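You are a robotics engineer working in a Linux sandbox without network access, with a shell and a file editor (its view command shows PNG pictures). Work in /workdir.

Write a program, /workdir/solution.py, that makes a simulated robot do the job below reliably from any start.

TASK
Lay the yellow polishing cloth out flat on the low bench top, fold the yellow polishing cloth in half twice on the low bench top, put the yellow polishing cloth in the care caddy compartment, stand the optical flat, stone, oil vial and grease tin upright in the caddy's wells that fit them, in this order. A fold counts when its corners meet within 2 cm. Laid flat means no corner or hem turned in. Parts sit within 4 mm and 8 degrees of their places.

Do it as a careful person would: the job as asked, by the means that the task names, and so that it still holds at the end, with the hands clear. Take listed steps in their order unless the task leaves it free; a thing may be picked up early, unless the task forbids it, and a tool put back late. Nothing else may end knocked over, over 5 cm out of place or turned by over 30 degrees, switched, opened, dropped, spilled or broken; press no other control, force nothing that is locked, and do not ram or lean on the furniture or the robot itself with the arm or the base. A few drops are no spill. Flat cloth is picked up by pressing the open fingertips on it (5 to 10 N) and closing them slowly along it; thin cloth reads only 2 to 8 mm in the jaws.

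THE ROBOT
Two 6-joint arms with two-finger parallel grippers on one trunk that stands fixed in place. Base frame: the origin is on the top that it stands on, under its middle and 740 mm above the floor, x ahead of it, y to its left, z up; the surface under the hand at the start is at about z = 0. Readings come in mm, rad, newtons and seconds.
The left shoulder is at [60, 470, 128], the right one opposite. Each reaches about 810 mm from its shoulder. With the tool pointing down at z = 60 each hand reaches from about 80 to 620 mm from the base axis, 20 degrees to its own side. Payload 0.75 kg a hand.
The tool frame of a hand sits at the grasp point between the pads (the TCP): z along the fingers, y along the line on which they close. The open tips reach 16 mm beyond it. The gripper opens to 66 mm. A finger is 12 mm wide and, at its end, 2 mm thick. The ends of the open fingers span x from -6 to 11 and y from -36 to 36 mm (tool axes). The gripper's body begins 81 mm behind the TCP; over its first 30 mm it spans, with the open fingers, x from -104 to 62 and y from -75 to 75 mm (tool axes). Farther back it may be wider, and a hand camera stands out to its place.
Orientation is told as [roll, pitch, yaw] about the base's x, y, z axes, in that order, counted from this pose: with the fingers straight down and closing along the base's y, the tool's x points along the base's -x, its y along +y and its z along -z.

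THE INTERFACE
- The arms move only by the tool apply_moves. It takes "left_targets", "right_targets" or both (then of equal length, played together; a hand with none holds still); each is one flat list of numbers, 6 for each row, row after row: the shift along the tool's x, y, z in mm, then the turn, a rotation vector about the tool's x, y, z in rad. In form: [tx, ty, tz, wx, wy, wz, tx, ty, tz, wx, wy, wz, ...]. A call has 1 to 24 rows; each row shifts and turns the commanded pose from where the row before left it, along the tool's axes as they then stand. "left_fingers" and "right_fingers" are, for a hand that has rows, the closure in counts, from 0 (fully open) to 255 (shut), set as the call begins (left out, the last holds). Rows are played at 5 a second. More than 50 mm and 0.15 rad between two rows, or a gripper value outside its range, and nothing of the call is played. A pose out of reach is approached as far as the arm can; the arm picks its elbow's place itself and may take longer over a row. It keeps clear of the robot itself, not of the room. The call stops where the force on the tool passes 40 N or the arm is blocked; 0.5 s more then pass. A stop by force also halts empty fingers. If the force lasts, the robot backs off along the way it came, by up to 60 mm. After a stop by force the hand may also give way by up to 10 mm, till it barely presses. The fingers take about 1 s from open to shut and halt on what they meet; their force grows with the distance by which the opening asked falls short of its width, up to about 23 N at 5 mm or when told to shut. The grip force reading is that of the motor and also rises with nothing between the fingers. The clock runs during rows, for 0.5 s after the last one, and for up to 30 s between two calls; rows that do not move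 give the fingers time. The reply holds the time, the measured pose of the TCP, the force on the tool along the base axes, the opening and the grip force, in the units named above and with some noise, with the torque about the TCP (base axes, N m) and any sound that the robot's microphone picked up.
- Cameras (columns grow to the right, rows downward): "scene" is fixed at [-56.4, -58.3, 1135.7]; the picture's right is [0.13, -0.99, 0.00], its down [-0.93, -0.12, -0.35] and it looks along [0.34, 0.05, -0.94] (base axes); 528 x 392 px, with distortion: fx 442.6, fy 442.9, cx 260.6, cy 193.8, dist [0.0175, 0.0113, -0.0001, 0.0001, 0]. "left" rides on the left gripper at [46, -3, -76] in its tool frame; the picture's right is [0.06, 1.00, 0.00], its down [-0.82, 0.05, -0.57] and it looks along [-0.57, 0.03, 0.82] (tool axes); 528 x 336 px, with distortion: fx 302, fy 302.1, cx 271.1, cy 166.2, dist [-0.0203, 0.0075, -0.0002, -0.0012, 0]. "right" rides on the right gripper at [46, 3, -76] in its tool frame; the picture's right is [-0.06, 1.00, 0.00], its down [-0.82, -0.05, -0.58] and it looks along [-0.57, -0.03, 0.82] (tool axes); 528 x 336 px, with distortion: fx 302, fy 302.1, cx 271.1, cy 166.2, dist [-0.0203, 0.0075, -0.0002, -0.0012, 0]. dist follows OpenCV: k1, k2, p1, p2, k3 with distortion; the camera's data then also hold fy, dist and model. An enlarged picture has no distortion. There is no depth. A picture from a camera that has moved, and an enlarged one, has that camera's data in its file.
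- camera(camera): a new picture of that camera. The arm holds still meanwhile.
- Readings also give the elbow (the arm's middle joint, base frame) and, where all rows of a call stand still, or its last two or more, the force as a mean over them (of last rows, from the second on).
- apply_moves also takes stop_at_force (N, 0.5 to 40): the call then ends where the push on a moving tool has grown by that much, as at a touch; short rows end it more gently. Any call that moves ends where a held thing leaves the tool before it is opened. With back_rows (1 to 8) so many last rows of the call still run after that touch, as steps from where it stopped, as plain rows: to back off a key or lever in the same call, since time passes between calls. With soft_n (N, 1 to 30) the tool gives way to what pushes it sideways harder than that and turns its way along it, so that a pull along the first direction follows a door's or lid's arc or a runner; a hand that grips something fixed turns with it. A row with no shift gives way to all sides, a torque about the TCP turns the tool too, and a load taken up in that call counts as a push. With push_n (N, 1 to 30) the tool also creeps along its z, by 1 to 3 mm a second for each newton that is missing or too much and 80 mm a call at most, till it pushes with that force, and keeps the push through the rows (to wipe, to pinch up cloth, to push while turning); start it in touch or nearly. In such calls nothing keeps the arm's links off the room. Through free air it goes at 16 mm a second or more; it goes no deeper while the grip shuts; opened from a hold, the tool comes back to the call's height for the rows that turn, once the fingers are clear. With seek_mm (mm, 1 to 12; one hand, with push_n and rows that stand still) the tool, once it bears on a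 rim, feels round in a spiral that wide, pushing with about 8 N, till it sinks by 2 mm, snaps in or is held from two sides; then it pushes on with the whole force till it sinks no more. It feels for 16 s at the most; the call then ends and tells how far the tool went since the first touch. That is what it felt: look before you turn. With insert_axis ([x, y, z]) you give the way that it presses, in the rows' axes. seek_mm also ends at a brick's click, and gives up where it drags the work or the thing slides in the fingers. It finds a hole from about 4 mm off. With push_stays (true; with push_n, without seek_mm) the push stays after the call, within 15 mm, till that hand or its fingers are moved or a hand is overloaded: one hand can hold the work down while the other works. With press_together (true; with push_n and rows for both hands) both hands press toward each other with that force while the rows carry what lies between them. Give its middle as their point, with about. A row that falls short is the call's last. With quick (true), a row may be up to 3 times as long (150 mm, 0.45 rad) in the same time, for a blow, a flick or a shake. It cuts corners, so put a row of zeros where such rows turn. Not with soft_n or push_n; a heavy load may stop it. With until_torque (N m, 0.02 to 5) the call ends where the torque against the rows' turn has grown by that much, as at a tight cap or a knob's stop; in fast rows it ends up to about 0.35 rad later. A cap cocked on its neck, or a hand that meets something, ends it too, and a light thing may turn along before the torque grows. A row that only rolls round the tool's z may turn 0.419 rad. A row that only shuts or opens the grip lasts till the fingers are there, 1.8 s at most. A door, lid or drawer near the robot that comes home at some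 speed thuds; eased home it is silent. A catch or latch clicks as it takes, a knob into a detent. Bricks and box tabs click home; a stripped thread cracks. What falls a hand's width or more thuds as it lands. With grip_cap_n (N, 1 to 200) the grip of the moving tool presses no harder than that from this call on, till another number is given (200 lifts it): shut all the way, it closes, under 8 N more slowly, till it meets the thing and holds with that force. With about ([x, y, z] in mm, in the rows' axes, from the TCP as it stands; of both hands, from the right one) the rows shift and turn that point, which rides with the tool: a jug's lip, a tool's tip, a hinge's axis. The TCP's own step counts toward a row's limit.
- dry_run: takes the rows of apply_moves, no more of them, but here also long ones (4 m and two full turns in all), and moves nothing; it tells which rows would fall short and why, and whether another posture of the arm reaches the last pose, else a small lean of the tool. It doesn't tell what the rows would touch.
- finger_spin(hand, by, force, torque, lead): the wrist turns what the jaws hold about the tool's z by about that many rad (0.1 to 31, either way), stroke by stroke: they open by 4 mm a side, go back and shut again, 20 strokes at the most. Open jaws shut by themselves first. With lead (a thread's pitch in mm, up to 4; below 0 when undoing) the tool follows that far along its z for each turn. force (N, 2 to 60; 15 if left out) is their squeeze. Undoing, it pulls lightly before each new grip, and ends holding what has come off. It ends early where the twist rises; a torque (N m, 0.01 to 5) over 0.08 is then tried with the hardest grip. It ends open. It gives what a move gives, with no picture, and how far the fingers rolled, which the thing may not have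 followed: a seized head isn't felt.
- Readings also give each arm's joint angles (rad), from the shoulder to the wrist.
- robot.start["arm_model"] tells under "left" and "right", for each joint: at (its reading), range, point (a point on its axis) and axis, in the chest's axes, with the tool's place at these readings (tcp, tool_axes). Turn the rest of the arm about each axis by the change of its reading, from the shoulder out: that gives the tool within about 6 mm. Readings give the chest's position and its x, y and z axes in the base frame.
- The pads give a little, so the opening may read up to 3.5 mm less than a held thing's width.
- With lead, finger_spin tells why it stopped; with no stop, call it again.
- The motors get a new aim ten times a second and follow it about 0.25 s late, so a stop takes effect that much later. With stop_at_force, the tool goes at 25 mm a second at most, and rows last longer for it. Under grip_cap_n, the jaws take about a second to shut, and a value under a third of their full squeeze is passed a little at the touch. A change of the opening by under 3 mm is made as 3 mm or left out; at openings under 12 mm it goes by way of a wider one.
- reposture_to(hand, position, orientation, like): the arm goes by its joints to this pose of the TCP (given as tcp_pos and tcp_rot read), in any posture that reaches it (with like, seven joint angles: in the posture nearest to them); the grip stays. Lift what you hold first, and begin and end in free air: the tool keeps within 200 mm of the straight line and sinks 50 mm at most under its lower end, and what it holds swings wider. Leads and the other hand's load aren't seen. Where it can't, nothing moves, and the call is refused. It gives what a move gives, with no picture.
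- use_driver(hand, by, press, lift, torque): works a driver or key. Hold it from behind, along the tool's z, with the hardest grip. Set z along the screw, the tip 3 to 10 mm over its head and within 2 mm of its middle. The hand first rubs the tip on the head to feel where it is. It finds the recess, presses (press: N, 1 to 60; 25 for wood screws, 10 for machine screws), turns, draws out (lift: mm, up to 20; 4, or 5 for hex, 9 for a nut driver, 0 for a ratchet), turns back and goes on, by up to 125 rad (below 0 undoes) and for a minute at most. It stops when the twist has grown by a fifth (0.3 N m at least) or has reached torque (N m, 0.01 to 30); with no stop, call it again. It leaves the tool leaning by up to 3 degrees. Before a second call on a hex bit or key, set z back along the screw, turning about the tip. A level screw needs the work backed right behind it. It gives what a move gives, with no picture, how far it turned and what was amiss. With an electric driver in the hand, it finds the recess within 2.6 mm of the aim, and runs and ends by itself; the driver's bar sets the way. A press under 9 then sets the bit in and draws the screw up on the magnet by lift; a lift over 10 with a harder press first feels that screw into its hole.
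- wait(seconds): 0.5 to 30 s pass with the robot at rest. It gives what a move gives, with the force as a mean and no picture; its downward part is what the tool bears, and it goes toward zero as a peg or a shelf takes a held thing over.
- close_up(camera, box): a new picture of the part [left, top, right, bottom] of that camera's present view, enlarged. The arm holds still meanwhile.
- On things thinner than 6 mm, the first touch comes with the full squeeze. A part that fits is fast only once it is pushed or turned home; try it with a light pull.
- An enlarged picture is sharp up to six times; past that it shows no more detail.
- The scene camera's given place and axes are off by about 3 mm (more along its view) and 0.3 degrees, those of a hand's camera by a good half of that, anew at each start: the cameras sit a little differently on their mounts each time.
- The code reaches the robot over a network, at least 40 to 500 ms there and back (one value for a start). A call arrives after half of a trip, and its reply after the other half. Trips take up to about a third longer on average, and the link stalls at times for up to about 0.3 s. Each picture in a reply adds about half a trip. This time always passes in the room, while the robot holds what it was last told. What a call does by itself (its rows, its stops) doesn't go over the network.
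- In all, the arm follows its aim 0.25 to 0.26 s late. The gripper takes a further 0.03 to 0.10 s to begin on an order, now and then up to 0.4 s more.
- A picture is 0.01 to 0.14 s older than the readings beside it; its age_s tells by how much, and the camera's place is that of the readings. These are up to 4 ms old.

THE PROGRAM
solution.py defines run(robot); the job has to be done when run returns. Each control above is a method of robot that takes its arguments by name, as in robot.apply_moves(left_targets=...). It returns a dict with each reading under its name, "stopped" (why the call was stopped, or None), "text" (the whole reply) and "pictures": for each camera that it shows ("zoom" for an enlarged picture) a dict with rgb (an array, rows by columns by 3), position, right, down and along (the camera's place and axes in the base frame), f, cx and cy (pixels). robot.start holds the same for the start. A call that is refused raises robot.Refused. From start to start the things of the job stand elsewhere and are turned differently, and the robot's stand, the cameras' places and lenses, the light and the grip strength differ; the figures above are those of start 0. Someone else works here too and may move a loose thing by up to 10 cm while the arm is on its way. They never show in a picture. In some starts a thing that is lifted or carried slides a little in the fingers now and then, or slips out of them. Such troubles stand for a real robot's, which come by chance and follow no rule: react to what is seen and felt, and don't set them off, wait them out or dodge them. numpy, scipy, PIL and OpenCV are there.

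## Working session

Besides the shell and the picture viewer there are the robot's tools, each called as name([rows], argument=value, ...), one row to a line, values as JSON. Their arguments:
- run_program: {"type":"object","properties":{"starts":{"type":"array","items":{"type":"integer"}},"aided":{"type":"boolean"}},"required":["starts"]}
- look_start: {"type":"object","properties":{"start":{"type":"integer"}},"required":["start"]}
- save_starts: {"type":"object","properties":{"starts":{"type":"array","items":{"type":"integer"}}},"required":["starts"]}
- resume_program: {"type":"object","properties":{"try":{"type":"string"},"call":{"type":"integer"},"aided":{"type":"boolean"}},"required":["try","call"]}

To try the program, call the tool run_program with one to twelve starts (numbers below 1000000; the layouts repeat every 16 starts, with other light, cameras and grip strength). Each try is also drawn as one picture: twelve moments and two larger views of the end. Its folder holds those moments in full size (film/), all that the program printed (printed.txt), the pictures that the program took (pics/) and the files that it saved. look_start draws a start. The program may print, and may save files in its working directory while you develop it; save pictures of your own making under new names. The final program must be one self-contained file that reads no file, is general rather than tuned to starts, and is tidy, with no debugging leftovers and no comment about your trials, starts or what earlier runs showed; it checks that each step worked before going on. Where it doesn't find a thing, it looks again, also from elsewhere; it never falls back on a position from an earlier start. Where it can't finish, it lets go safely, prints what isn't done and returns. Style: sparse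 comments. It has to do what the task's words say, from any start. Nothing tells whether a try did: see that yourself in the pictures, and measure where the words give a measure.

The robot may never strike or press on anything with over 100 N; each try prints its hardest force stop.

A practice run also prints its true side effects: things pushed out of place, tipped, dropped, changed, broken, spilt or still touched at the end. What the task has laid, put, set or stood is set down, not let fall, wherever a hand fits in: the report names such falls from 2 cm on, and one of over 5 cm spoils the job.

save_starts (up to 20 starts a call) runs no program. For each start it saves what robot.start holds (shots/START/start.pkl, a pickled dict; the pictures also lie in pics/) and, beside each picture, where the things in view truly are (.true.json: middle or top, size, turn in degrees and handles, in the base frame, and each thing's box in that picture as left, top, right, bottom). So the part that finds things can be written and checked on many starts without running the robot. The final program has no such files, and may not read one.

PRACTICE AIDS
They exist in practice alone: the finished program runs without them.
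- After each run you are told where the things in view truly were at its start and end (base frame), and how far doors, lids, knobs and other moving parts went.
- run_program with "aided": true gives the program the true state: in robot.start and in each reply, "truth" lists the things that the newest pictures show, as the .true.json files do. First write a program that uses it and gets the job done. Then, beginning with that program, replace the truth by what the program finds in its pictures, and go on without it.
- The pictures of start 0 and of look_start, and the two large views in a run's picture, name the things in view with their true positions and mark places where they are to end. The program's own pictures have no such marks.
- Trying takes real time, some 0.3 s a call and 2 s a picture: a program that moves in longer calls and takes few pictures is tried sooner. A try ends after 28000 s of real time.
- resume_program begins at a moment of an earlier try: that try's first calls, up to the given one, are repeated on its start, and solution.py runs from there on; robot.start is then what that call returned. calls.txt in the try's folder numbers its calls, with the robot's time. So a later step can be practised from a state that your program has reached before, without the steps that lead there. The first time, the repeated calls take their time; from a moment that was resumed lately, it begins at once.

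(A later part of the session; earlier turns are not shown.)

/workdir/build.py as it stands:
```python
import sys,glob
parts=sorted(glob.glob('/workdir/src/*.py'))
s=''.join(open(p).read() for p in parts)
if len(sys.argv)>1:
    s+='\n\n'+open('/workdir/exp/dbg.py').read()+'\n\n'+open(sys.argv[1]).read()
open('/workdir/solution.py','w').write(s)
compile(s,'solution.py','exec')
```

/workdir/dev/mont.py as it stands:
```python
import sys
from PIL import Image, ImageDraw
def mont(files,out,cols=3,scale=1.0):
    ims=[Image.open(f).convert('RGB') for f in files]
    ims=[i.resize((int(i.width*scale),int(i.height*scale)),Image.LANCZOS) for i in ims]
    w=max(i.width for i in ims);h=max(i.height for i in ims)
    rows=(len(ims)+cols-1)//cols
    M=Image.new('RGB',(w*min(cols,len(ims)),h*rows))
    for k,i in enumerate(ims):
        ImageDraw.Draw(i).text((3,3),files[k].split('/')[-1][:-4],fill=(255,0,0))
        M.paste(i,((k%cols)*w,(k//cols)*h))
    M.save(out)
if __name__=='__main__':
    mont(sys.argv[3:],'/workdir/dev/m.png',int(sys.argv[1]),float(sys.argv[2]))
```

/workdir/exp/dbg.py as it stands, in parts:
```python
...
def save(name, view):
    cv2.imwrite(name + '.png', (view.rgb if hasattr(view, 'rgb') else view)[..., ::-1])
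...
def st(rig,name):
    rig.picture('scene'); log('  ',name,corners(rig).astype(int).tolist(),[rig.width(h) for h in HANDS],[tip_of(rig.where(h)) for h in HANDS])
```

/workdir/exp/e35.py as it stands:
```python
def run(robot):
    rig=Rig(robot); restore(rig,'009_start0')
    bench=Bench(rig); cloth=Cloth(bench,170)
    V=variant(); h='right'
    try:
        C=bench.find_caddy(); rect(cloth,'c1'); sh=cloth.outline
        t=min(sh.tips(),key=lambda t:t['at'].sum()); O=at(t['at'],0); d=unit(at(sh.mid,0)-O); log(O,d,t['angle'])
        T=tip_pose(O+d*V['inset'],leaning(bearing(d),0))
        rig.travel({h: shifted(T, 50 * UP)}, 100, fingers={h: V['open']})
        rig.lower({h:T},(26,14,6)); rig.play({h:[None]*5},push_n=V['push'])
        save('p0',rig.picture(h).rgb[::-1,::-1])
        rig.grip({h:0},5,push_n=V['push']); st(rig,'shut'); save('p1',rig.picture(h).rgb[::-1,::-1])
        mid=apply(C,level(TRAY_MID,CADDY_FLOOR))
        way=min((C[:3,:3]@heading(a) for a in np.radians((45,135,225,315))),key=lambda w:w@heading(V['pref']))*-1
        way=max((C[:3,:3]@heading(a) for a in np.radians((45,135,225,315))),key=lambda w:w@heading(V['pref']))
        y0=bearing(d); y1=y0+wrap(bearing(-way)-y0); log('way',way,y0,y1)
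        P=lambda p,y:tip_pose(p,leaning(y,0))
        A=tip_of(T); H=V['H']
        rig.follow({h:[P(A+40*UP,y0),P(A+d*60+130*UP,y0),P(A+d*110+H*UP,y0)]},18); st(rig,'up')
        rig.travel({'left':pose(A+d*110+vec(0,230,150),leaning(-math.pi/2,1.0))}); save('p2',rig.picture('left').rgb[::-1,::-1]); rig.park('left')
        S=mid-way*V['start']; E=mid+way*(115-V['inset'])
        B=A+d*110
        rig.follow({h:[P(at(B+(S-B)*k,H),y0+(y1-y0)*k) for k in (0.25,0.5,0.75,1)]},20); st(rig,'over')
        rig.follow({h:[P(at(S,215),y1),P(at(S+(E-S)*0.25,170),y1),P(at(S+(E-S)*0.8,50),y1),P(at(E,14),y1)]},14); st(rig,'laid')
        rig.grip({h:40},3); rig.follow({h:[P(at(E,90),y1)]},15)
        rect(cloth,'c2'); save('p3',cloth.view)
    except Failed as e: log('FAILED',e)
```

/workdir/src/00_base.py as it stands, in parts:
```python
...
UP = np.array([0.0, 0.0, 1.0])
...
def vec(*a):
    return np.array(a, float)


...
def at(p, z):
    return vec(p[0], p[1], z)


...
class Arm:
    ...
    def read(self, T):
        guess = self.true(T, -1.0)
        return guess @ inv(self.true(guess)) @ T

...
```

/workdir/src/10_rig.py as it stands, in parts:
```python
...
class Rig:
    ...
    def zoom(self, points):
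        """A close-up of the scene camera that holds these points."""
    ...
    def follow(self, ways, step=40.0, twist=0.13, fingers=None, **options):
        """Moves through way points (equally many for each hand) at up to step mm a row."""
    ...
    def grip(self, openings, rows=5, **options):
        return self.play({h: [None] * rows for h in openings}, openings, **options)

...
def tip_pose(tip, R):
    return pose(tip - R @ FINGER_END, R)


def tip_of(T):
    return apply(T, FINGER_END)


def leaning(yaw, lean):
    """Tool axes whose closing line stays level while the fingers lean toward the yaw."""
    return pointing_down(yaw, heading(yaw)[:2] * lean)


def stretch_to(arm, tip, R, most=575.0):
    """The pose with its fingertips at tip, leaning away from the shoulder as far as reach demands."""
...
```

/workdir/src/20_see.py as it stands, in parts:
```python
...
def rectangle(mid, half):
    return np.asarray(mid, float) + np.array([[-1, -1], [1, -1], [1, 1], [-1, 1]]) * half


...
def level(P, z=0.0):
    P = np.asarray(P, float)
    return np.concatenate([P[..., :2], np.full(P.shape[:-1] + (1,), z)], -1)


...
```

```bash
cd /workdir/runs && for r in 050; do grep -v '^c1\|^{' ${r}_start0/log.txt | cut -c1-220; tail -1 ${r}_start0/calls.txt; done; cd ..; echo "[dict(inset=22,open=62,push=3,pref=-0.8,H=260,start=130)]" > exp/var.txt;  echo 0 > exp/count.txt; python3 build.py exp/e35.py
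```

```text
   arc [[403, 76, 1], [369, 118, 1], [374, 120, 2], [396, 78, 1]] [35.8, 2.8] [array([200.5, 717.8, 232.5]), array([290.3,  74.2,  78.7])]
   arc [[378, 111, 6], [365, 122, 1], [366, 126, 2], [372, 109, 6]] [35.8, 2.8] [array([200.6, 717.8, 232.7]), array([265.9,  87.5,  86.9])]
   arc [[368, 141, 1], [365, 123, 1], [367, 128, 2], [361, 140, 1]] [35.8, 2.8] [array([200.6, 717.8, 233.1]), array([235.8, 117.6,  33. ])]
c2 [[368, 140, 1], [365, 123, 1], [367, 128, 2], [360, 140, 1]] sides [17.3  5.5 13.9  8. ] 0.26 top 23.0
c2 area 24829 t 486.5 call 15
rect [294.   59.  164.  163.9   0. ]
223 487.2 s close_up
```

resume_program(try="050_start0", call=220, aided=true)

```text
start 0: the program ran to its end; ended at 510 s after 16 calls; force stops 0; side effects: ck cloth is still touched; picture: runs/051_start0/film.png
truly, at the start (base frame, mm): yellow polishing cloth middle [420.0, 336.0, 20.0], its own corners [[476.0, 338.0, 1.0], [420.0, 444.0, 16.0], [404.0, 343.0, 84.0], [357.0, 239.0, 1.0]], 24% lying open; low bench top top [230.0, -200.0, 0.0], turned 90.0 degrees; care caddy compartment top [417.0, -125.0, 5.0], turned 161.0 degrees; wooden care caddy middle [405.0, -158.0, 11.0], turned 161.0 degrees; round optical flat middle [302.0, 496.0, 34.0], turned -50.0 degrees; red deburring stone middle [232.0, 338.0, 35.0], turned 44.0 degrees; small oil vial middle [245.0, 252.0, 54.0], turned 174.0 degrees; small grease tin middle [267.0, 402.0, 36.0], turned 88.0 degrees; grey care kit board middle [266.0, 375.0, 9.0], turned 88.0 degrees
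truly, at the end (base frame, mm): yellow polishing cloth middle [285.0, 58.0, 7.0], its own corners [[350.0, 144.0, 2.0], [355.0, 125.0, 1.0], [357.0, 130.0, 2.0], [345.0, 143.0, 1.0]], 22% lying open; care caddy compartment top [417.0, -425.0, 5.0], turned 161.0 degrees; wooden care caddy middle [405.0, -458.0, 11.0], turned 161.0 degrees; round optical flat middle [302.0, 496.0, 34.0], turned -50.0 degrees; red deburring stone middle [232.0, 338.0, 35.0], turned 44.0 degrees; small oil vial middle [245.0, 252.0, 54.0], turned 174.0 degrees; small grease tin middle [267.0, 402.0, 36.0], turned 88.0 degrees; grey care kit board middle [266.0, 375.0, 9.0], turned 88.0 degrees
```

```bash
cd /workdir/runs && for r in 051; do grep -v '^{' ${r}_start0/log.txt | cut -c1-220; tail -1 ${r}_start0/calls.txt; done; python3 ../dev/mont.py 3 0.9 050_start0/p5.png 051_start0/p?.png
```

```text
caddy [ 402.9 -462.2] 160.52659176903916 0.8225806451612904
c1 [[368, 140, 1], [365, 123, 1], [367, 128, 2], [360, 140, 1]] sides [17.3  5.5 13.9  8. ] 0.26 top 23.0
c1 area 24814 t 486.5 call 5
rect [294.   59.  164.  163.9   0. ]
[214.5 -20.2   0. ] [0.7 0.7 0. ] 1.6516945094372493
   shut [[350, 144, 2], [355, 125, 1], [357, 130, 2], [345, 143, 1]] [35.8, 6.4] [array([200.3, 717.6, 235.4]), array([225.7,  -3.3,   1.1])]
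way [ 0.4 -0.9  0. ] 0.7864783945485714 2.016319399977114
FAILED the right hand cannot reach [279.  44. 162.]
236 509.5 s camera
```

View /workdir/dev/m.png

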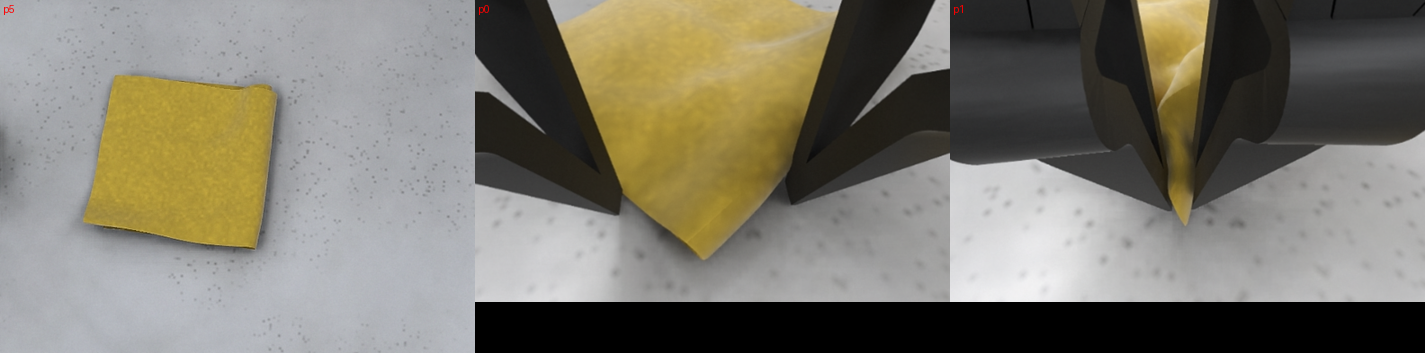

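```bash
cd /workdir && python3 - <<'E'
p='/workdir/exp/e35.py'; s=open(p).read()
s=s.replace("P=lambda p,y:tip_pose(p,leaning(y,0))","P=lambda p,y:stretch_to(rig.arm[h],p,leaning(y,0))")
s=s.replace("P(A+d*60+130*UP,y0),P(A+d*110+H*UP,y0)","P(A+vec(30,-30,130),y0),P(A+vec(70,-70,H),y0)").replace("A+d*110+vec(0,230,150)","A+vec(70,130,130)").replace("B=A+d*110","B=A+vec(70,-70,0)")
open(p,'w').write(s)
E
python3 build.py exp/e35.py
```

```text
(no output)
```

resume_program(try="050_start0", call=220, aided=true)

```text
start 0: the program ran to its end; ended at 555 s after 37 calls; force stops 0; side effects: none; picture: runs/052_start0/film.png
truly, at the start (base frame, mm): yellow polishing cloth middle [420.0, 336.0, 20.0], its own corners [[476.0, 338.0, 1.0], [420.0, 444.0, 16.0], [404.0, 343.0, 84.0], [357.0, 239.0, 1.0]], 24% lying open; low bench top top [230.0, -200.0, 0.0], turned 90.0 degrees; care caddy compartment top [417.0, -125.0, 5.0], turned 161.0 degrees; wooden care caddy middle [405.0, -158.0, 11.0], turned 161.0 degrees; round optical flat middle [302.0, 496.0, 34.0], turned -50.0 degrees; red deburring stone middle [232.0, 338.0, 35.0], turned 44.0 degrees; small oil vial middle [245.0, 252.0, 54.0], turned 174.0 degrees; small grease tin middle [267.0, 402.0, 36.0], turned 88.0 degrees; grey care kit board middle [266.0, 375.0, 9.0], turned 88.0 degrees
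truly, at the end (base frame, mm): yellow polishing cloth middle [415.0, -434.0, 19.0], its own corners [[339.0, -360.0, 6.0], [353.0, -364.0, 6.0], [352.0, -359.0, 8.0], [332.0, -371.0, 6.0]], 20% lying open; low bench top top [230.0, -200.0, 0.0], turned 90.0 degrees; care caddy compartment top [417.0, -425.0, 5.0], turned 161.0 degrees; wooden care caddy middle [405.0, -458.0, 11.0], turned 161.0 degrees; round optical flat middle [302.0, 496.0, 34.0], turned -50.0 degrees; red deburring stone middle [232.0, 338.0, 35.0], turned 44.0 degrees; small oil vial middle [245.0, 252.0, 54.0], turned 174.0 degrees; small grease tin middle [267.0, 402.0, 36.0], turned 88.0 degrees; grey care kit board middle [266.0, 375.0, 9.0], turned 88.0 degrees
```

```bash
cd /workdir/runs && for r in 052; do grep -v '^{' ${r}_start0/log.txt | cut -c1-220; tail -1 ${r}_start0/calls.txt; done; python3 ../dev/mont.py 3 0.9 052_start0/p[23].png
```

```text
caddy [ 402.8 -462.2] 160.52578837668656 0.8010752688172043
c1 [[368, 140, 1], [365, 123, 1], [367, 128, 2], [360, 140, 1]] sides [17.3  5.5 13.9  8. ] 0.26 top 23.0
c1 area 24816 t 486.5 call 5
rect [294.   59.  164.  163.9   0. ]
[214.6 -20.2   0. ] [0.7 0.7 0. ] 1.6637638347050212
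   shut [[352, 140, 2], [357, 122, 1], [360, 127, 2], [347, 140, 1]] [35.8, 4.6] [array([200.4, 717.5, 235.5]), array([227.9,  -4.1,   0. ])]
way [ 0.4 -0.9  0. ] 0.7871202455587372 2.016305378135376
   up [[349, 4, 105], [351, -22, 94], [345, -18, 98], [346, 7, 104]] [35.8, 4.4] [array([200.3, 717.5, 235.7]), array([302.1, -75.9, 245.4])]
   over [[311, -249, 115], [336, -256, 104], [329, -260, 109], [306, -250, 113]] [35.8, 4.4] [array([201.9, 720.9, 234.1]), array([ 361.8, -312.4,  260.6])]
   laid [[340, -360, 6], [353, -364, 6], [353, -359, 8], [333, -371, 6]] [35.8, 4.4] [array([201.9, 721. , 235.6]), array([ 451.6, -509. ,   15.1])]
c2 [[339, -360, 6], [353, -364, 6], [352, -359, 8], [332, -371, 6]] sides [14.6  5.5 23.4 13. ] 0.2 top 45.0
c2 area 19778 t 554.3 call 37
rect [ 404.6 -449.2  157.1  169.2   78.9]
257 554.8 s close_up
```

View /workdir/dev/m.png

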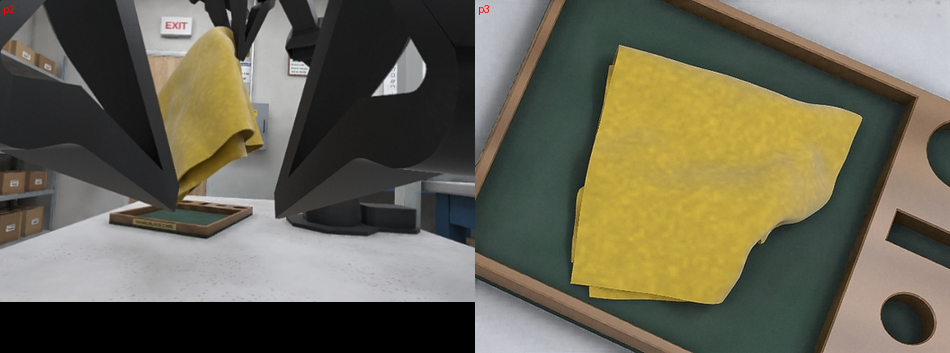

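```bash
cd /workdir
python3 - <<'E'
p='/workdir/exp/e35.py'; s=open(p).read()
a=s.index("        P=lambda p,y"); b=s.index("        rig.grip({h:40},3)")
s=s[:a]+"""        P=lambda p,y,k=0:stretch_to(rig.arm[h],p,leaning(y,k))
        A=tip_of(T); H=V['H']; K=V['K']
        S=mid-way*V['start']; E=mid+way*(V['end']-V['inset'])
        rig.follow({h:[P(A+30*UP-10*d,y0,K/2),P(A-30*d+H*UP,y0,K)]},14); st(rig,'up')
        B=A-30*d
        rig.follow({h:[P(at(B+(S-B)*k,H),y0+(y1-y0)*k,K) for k in (0.25,0.5,0.75,1)]},20); st(rig,'over'); save('p1',rig.zoom(level(S[:2]+rectangle((0,0),220))))
        rig.follow({h:[P(at(E-way*60,H),y1,K)]},18); st(rig,'in'); save('p2',rig.zoom(level(mid[:2]+rectangle((0,0),200))))
        rig.follow({h:[P(at(E-way*20,25),y1,K/2),P(at(E,7),y1)]},12); st(rig,'laid')
"""+s[b:]
s=s.replace("rig.grip({h:40},3)","rig.grip({h:50},3)")
open(p,'w').write(s)
E
echo "[dict(inset=17,open=56,push=3,pref=-0.8,H=65,K=-0.3,start=190,end=118)]" > exp/var.txt;  echo 0 > exp/count.txt; python3 build.py exp/e35.py
```

```text
(no output)
```

resume_program(try="050_start0", call=220, aided=true)

```text
start 0: the program ran to its end; ended at 533 s after 33 calls; force stops 0; side effects: none; picture: runs/053_start0/film.png
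truly, at the start (base frame, mm): yellow polishing cloth middle [420.0, 336.0, 20.0], its own corners [[476.0, 338.0, 1.0], [420.0, 444.0, 16.0], [404.0, 343.0, 84.0], [357.0, 239.0, 1.0]], 24% lying open; low bench top top [230.0, -200.0, 0.0], turned 90.0 degrees; care caddy compartment top [417.0, -125.0, 5.0], turned 161.0 degrees; wooden care caddy middle [405.0, -158.0, 11.0], turned 161.0 degrees; round optical flat middle [302.0, 496.0, 34.0], turned -50.0 degrees; red deburring stone middle [232.0, 338.0, 35.0], turned 44.0 degrees; small oil vial middle [245.0, 252.0, 54.0], turned 174.0 degrees; small grease tin middle [267.0, 402.0, 36.0], turned 88.0 degrees; grey care kit board middle [266.0, 375.0, 9.0], turned 88.0 degrees
truly, at the end (base frame, mm): yellow polishing cloth middle [422.0, -438.0, 11.0], its own corners [[367.0, -344.0, 8.0], [384.0, -341.0, 6.0], [382.0, -342.0, 7.0], [365.0, -347.0, 7.0]], 26% lying open; low bench top top [230.0, -200.0, 0.0], turned 90.0 degrees; care caddy compartment top [417.0, -425.0, 5.0], turned 161.0 degrees; wooden care caddy middle [405.0, -458.0, 11.0], turned 161.0 degrees; round optical flat middle [302.0, 496.0, 34.0], turned -50.0 degrees; red deburring stone middle [232.0, 338.0, 35.0], turned 44.0 degrees; small oil vial middle [245.0, 252.0, 54.0], turned 174.0 degrees; small grease tin middle [267.0, 402.0, 36.0], turned 88.0 degrees; grey care kit board middle [266.0, 375.0, 9.0], turned 88.0 degrees
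```

```bash
cd /workdir/runs && for r in 053; do grep -v '^{' ${r}_start0/log.txt | cut -c1-220; tail -1 ${r}_start0/calls.txt; done; python3 ../dev/mont.py 3 0.9 053_start0/p[123].png
```

```text
caddy [ 402.8 -462.2] 160.52581296724253 0.8010752688172043
c1 [[368, 140, 1], [365, 123, 1], [367, 128, 2], [360, 140, 1]] sides [17.3  5.5 13.9  8. ] 0.26 top 23.0
c1 area 24816 t 486.5 call 5
rect [294.   59.  164.  163.9   0. ]
[214.6 -20.2   0. ] [0.7 0.7 0. ] 1.6637638347050212
   shut [[356, 140, 2], [358, 122, 1], [360, 127, 2], [349, 139, 1]] [35.8, 3.2] [array([200.3, 717.6, 235.3]), array([231.3, -12. ,  -0.6])]
way [ 0.4 -0.9  0. ] 0.7871202455587372 2.0163058073215416
   up [[318, 104, 2], [318, 86, 1], [321, 90, 2], [312, 104, 1]] [35.8, 3.2] [array([200.3, 717.6, 235.4]), array([199.4, -28.1,  63. ])]
   over [[267, -87, 2], [283, -95, 1], [281, -90, 2], [264, -93, 1]] [35.8, 2.6] [array([200.4, 717.4, 235.9]), array([ 330.9, -255.8,   60.1])]
   in [[352, -303, 7], [371, -303, 6], [369, -303, 7], [351, -306, 6]] [35.8, 2.6] [array([200.4, 717.4, 236. ]), array([ 431.6, -465.3,   66.9])]
   laid [[367, -344, 8], [384, -342, 6], [382, -342, 7], [365, -347, 7]] [35.8, 2.6] [array([200.4, 717.4, 236.1]), array([ 460.9, -518.5,    7.7])]
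c2 [[367, -344, 8], [384, -341, 6], [382, -342, 7], [365, -347, 7]] sides [17.4  2.4 17.7  3.7] 0.26 top 29.0
c2 area 25822 t 532.0 call 33
rect [ 422.  -447.   166.3  167.7   71.8]
253 532.5 s close_up
```

View /workdir/dev/m.png

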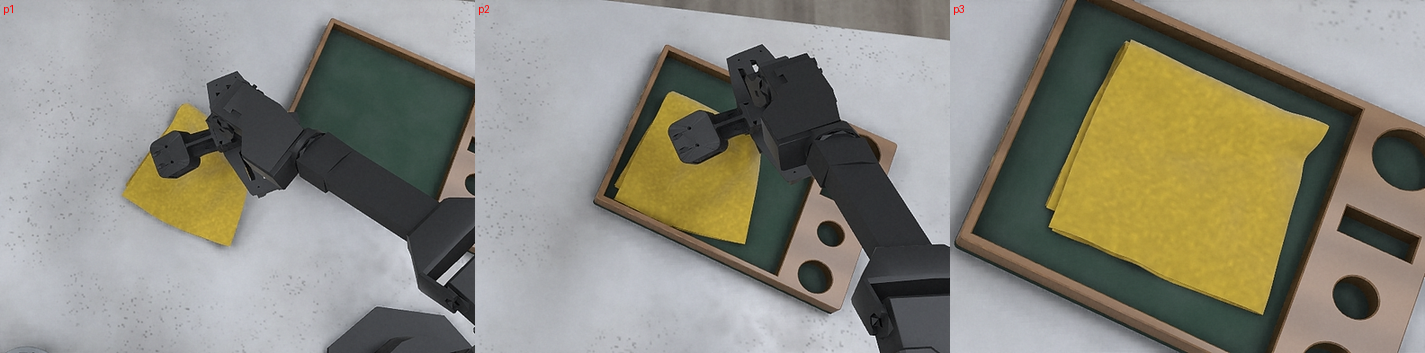

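```bash
cd /workdir; wc -l src/*; cat build.py; cat src/00_base.py
```

```text
  271 src/00_base.py
  233 src/10_rig.py
  238 src/20_see.py
  102 src/30_job.py
  158 src/40_cloth.py
 1002 total
import sys,glob
parts=sorted(glob.glob('/workdir/src/*.py'))
s=''.join(open(p).read() for p in parts)
if len(sys.argv)>1:
    s+='\n\n'+open('/workdir/exp/dbg.py').read()+'\n\n'+open(sys.argv[1]).read()
open('/workdir/solution.py','w').write(s)
compile(s,'solution.py','exec')
import math

import cv2
import numpy as np
from scipy import ndimage, optimize
from scipy.spatial.transform import Rotation

HANDS = ("left", "right")
UP = np.array([0.0, 0.0, 1.0])
DOWN_AXES = np.diag([-1.0, 1.0, -1.0])
FULL_OPEN = 66.0
FINGER_END = np.array([2.5, 0.0, 16.0])


class Failed(Exception):
    pass


def other(hand):
    return HANDS[1 - HANDS.index(hand)]


# ---------------------------------------------------------------- geometry

def vec(*a):
    return np.array(a, float)


def norm(v):
    return float(np.linalg.norm(v))


def unit(v):
    return np.asarray(v, float) / max(norm(v), 1e-9)


def at(p, z):
    return vec(p[0], p[1], z)


def heading(a):
    return vec(math.cos(a), math.sin(a), 0.0)


def bearing(v):
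    return math.atan2(v[1], v[0])


def wrap(a, period=2 * math.pi):
    return (a + period / 2) % period - period / 2


def turn(v):
    return cv2.Rodrigues(np.asarray(v, float))[0]


def turn_of(R):
    return Rotation.from_matrix(R).as_rotvec()


def pose(p, R):
    T = np.eye(4)
    T[:3, :3], T[:3, 3] = R, p
    return T


def inv(T):
    return pose(-T[:3, :3].T @ T[:3, 3], T[:3, :3].T)


def apply(T, P):
    return np.asarray(P, float) @ T[:3, :3].T + T[:3, 3]


def shifted(T, d):
    return pose(T[:3, 3] + d, T[:3, :3])


def pointing_down(yaw=0.0, lean=(0.0, 0.0)):
    """Tool axes turned by yaw, the fingers then leaning toward the level vector lean (rad)."""
    return turn([lean[1], -lean[0], 0.0]) @ turn([0.0, 0.0, yaw]) @ DOWN_AXES


def between(A, B, s):
    w = turn_of(A[:3, :3].T @ B[:3, :3])
    return pose(A[:3, 3] + s * (B[:3, 3] - A[:3, 3]), A[:3, :3] @ turn(s * w))


# ---------------------------------------------------------------- cameras

class View:
    def __init__(self, pic):
        self.rgb = np.ascontiguousarray(pic["rgb"])
        self.h, self.w = self.rgb.shape[:2]
        self.K = np.array([[pic["f"], 0, pic["cx"]], [0, pic.get("fy", pic["f"]), pic["cy"]], [0, 0, 1.0]])
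        if pic.get("dist") is not None:
            self.rgb = cv2.undistort(self.rgb, self.K, np.asarray(pic["dist"], float))
        u, _, v = np.linalg.svd(np.column_stack([pic["right"], pic["down"], pic["along"]]))
        self.T = pose(pic["position"], u @ v)

    @property
    def eye(self):
        return self.T[:3, 3]

    def project(self, P):
        c = (np.asarray(P, float) - self.eye) @ self.T[:3, :3]
        return (c / np.maximum(c[..., 2:], 1e-3) @ self.K.T)[..., :2]

    def rays(self, uv):
        uv = np.asarray(uv, float)
        return np.concatenate([uv, np.ones(uv.shape[:-1] + (1,))], -1) @ np.linalg.inv(self.K).T @ self.T[:3, :3].T

    def on_level(self, uv, z=0.0):
        d = self.rays(uv)
        return self.eye + d * ((z - self.eye[2]) / np.minimum(d[..., 2:], -1e-3))

    def homography(self, z=0.0):
        R = self.T[:3, :3].T
        return self.K @ np.column_stack([R[:, 0], R[:, 1], R @ (z * UP - self.eye)])


class Grid:
    """A top view: rows run along x, columns along y."""

    def __init__(self, lo, hi, cell=1.0):
        self.lo, self.cell = np.array(lo[:2], float), cell
        self.shape = tuple(int(n) for n in np.ceil((np.array(hi[:2]) - self.lo) / cell))
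        self.A = np.array([[0, cell, self.lo[0]], [cell, 0, self.lo[1]], [0, 0, 1.0]])

    def to_world(self, cr):
        return np.asarray(cr, float)[..., ::-1] * self.cell + self.lo

    def to_cell(self, P):
        return ((np.asarray(P, float)[..., :2] - self.lo) / self.cell)[..., ::-1]

    def points(self):
        return self.to_world(np.stack(np.meshgrid(np.arange(self.shape[1]), np.arange(self.shape[0])), -1))

    def warp(self, view, image, z=0.0):
        return cv2.warpPerspective(image, view.homography(z) @ self.A, self.shape[::-1],
                                   flags=cv2.INTER_LINEAR | cv2.WARP_INVERSE_MAP)

    def sample(self, image, P, outside=0.0):
        cr = self.to_cell(P)
        return ndimage.map_coordinates(image, [cr[..., 1], cr[..., 0]], order=1, cval=outside, output=float)

    def fill(self, polygon, image=None):
        image = np.zeros(self.shape, np.uint8) if image is None else image
        return cv2.fillPoly(image, [np.round(self.to_cell(polygon) * 8).astype(np.int32)], 1, shift=3)


def disc(radius):
    n = 2 * int(round(radius)) + 1
    return cv2.getStructuringElement(cv2.MORPH_ELLIPSE, (n, n))


class Speckles:
    """The bench top's grain as the scene camera sees it; a hand camera finds its place on it."""

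    def __init__(self, views, grid):
        self.grid = grid
        self.map, self.known = np.zeros(grid.shape, np.float32), np.zeros(grid.shape, bool)
        for view in views:
            grain, ok = self.grain(view, grid, view.rgb)
            self.map[ok] = grain[ok]
            self.known |= ok

    @staticmethod
    def grain(view, grid, rgb):
        top = grid.warp(view, rgb).astype(np.float32)
        grey = top.mean(2) + 1
        if not (grey > 5).any():
            return np.zeros(grid.shape, np.float32), np.zeros(grid.shape, bool)
        ok = (grey > 0.55 * np.percentile(grey[grey > 5], 85)) & (np.ptp(top, axis=2) < 0.3 * grey)
        d = np.dstack([grid.points() - view.eye[:2], np.full(grid.shape, -view.eye[2])])
        ok &= (d @ view.T[:3, 2] > 10) & ((d * d).sum(2) < 2.2 * view.eye[2] * view.K[0, 0])
        ok = cv2.erode(ok.astype(np.uint8), np.ones((13, 13), np.uint8)) > 0
        level = np.log(grey)
        fine = cv2.GaussianBlur(level, (0, 0), 0.9) - cv2.GaussianBlur(level, (0, 0), 2.5)
        return np.clip(fine, -0.06, 0.06) * ok, ok

    def matches(self, view, reach, half=18):
        """Rows of (x, y as the view places a patch; x, y where it lies on the map)."""
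        c = self.grid.to_cell(view.on_level([view.w / 2, view.h / 4]))[::-1].round().astype(int)
        lo, hi = np.maximum(c - 260, 0), np.minimum(c + 260, self.grid.shape)
        if (hi - lo).min() < 2 * (half + reach) + 2:
            return np.zeros((0, 4))
        part = np.s_[lo[0]:hi[0], lo[1]:hi[1]]
        grid = Grid(self.grid.lo + lo, self.grid.lo + hi - 0.5)
        grain, ok = self.grain(view, grid, cv2.GaussianBlur(view.rgb, (0, 0), 0.8))
        ground, span = self.map[part], half + reach
        cover = cv2.blur((ok & self.known[part]).astype(np.float32), (2 * half, 2 * half))
        found = []
        for r, c in np.argwhere(cover[span:-span:12, span:-span:12] > 0.6) * 12 + span:
            s = cv2.matchTemplate(ground[r - span:r + span, c - span:c + span],
                                  grain[r - half:r + half, c - half:c + half], cv2.TM_CCOEFF_NORMED)
            _, best, _, (j, i) = cv2.minMaxLoc(s)
            if best > 0.45 and 0 < i < 2 * reach and 0 < j < 2 * reach:
                peak = lambda a, b: 0.5 * (a - b) / (a - 2 * best + b - 1e-9)
                move = vec(j - reach + peak(s[i, j - 1], s[i, j + 1]), i - reach + peak(s[i - 1, j], s[i + 1, j]))
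                found.append([*grid.to_world([c, r]), *grid.to_world(move + [c, r])])
        return np.array(found).reshape(-1, 4)


# ---------------------------------------------------------------- arms

class Arm:
    """Kinematics, and a fitted model of where the hand truly is when it reads a pose."""
    JOINTS = [0, 1, 3, 4, 5, 6]
    SPREAD = np.r_[0.01, 0.01, 0.01, 0.04, 0.04, 0.04, [3.0] * 3, [0.005] * 3, [1.5] * 3, [0.004] * 3]

    def __init__(self, model, chest):
        pick = lambda key: np.array([model[key][j] for j in self.JOINTS], float)
        q, points = pick("at"), pick("point") + chest
        self.limits, self.side, self.shoulder = pick("range"), pick("axis")[0][2], points[1]
        upper = points[2] - self.shoulder
        self.upper, self.fore = norm(upper), norm(points[4] - points[2])
        self.hand = norm(model["tcp"] + chest - points[4])
        self.crook = math.atan2(upper @ heading(self.side * q[0]), upper[2]) - q[1]
        self.fit, self.doubt = np.zeros(len(self.SPREAD)), np.eye(len(self.SPREAD))

    def inverse(self, T):
        """Joint angles (elbow up, wrist bent down), and their axes and places."""
        wrist = T[:3, 3] - self.hand * T[:3, 2]
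        w = wrist - self.shoulder
        d = np.clip(norm(w), 60.0, self.upper + self.fore - 0.01)
        swing = bearing(w)
        lift = math.atan2(math.hypot(w[0], w[1]), w[2])
        lift -= math.acos((self.upper ** 2 + d * d - self.fore ** 2) / (2 * self.upper * d))
        bend = math.pi - math.acos((self.upper ** 2 + self.fore ** 2 - d * d) / (2 * self.upper * self.fore))
        F = turn([0, 0, swing]) @ turn([0, lift + bend, 0])
        M = F.T @ T[:3, :3]
        roll, twist = math.atan2(M[1, 2], M[0, 2]), math.atan2(M[2, 1], -M[2, 0])
        pitch = math.acos(max(-1.0, min(1.0, M[2, 2])))
        q = vec(self.side * swing, lift - self.crook, bend + self.crook, self.side * roll, pitch, self.side * twist)
        axes = np.array([UP, F[:, 1], F[:, 1], F[:, 2], F @ heading(roll + math.pi / 2), T[:3, 2]])
        return q, axes, np.array([self.shoulder, self.shoulder, wrist - self.fore * F[:, 2], wrist, wrist, wrist])

    def margin(self, T):
        """How far (rad) a pose is from joint ends, a stretched elbow, a straight wrist and the trunk."""
        q = self.inverse(T)[0]
        ends = min(np.min(q - self.limits[:, 0]), np.min(self.limits[:, 1] - q))
        inward = -np.sign(self.shoulder[1]) * self.side * q[0]
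        return float(min(ends - 0.05, q[2] - self.crook - 0.35, q[4] - 0.2, 2.0 - abs(q[3]), 1.9 + inward, 3 * (1.28 - inward)))

    def sensitivity(self, T):
        _, axes, points = self.inverse(T)
        p, R, E, O = T[:3, 3], T[:3, :3], np.eye(3), np.zeros((3, 3))
        return np.block([[np.cross(axes, p - points).T, E, np.cross(E, p).T, R, O], [axes.T, O, E, O, R]]) * self.SPREAD

    def true(self, T, sign=1.0):
        e = sign * self.sensitivity(T) @ self.fit
        return pose(T[:3, 3] + e[:3], turn(e[3:]) @ T[:3, :3])

    def read(self, T):
        guess = self.true(T, -1.0)
        return guess @ inv(self.true(guess)) @ T

    def learn(self, T, error, spread):
        J = self.sensitivity(T)
        S = J @ self.doubt @ J.T + spread + np.diag([0.5 ** 2] * 3 + [0.002 ** 2] * 3)
        miss = error - J @ self.fit
        if miss @ np.linalg.solve(S, miss) > 60:
            return False
        gain = self.doubt @ J.T @ np.linalg.inv(S)
        self.fit, self.doubt = self.fit + gain @ miss, self.doubt - gain @ J @ self.doubt
        return True

    def uncertainty(self, T):
        J = self.sensitivity(T)[:3]
        return math.sqrt(np.trace(J @ self.doubt @ J.T))
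```

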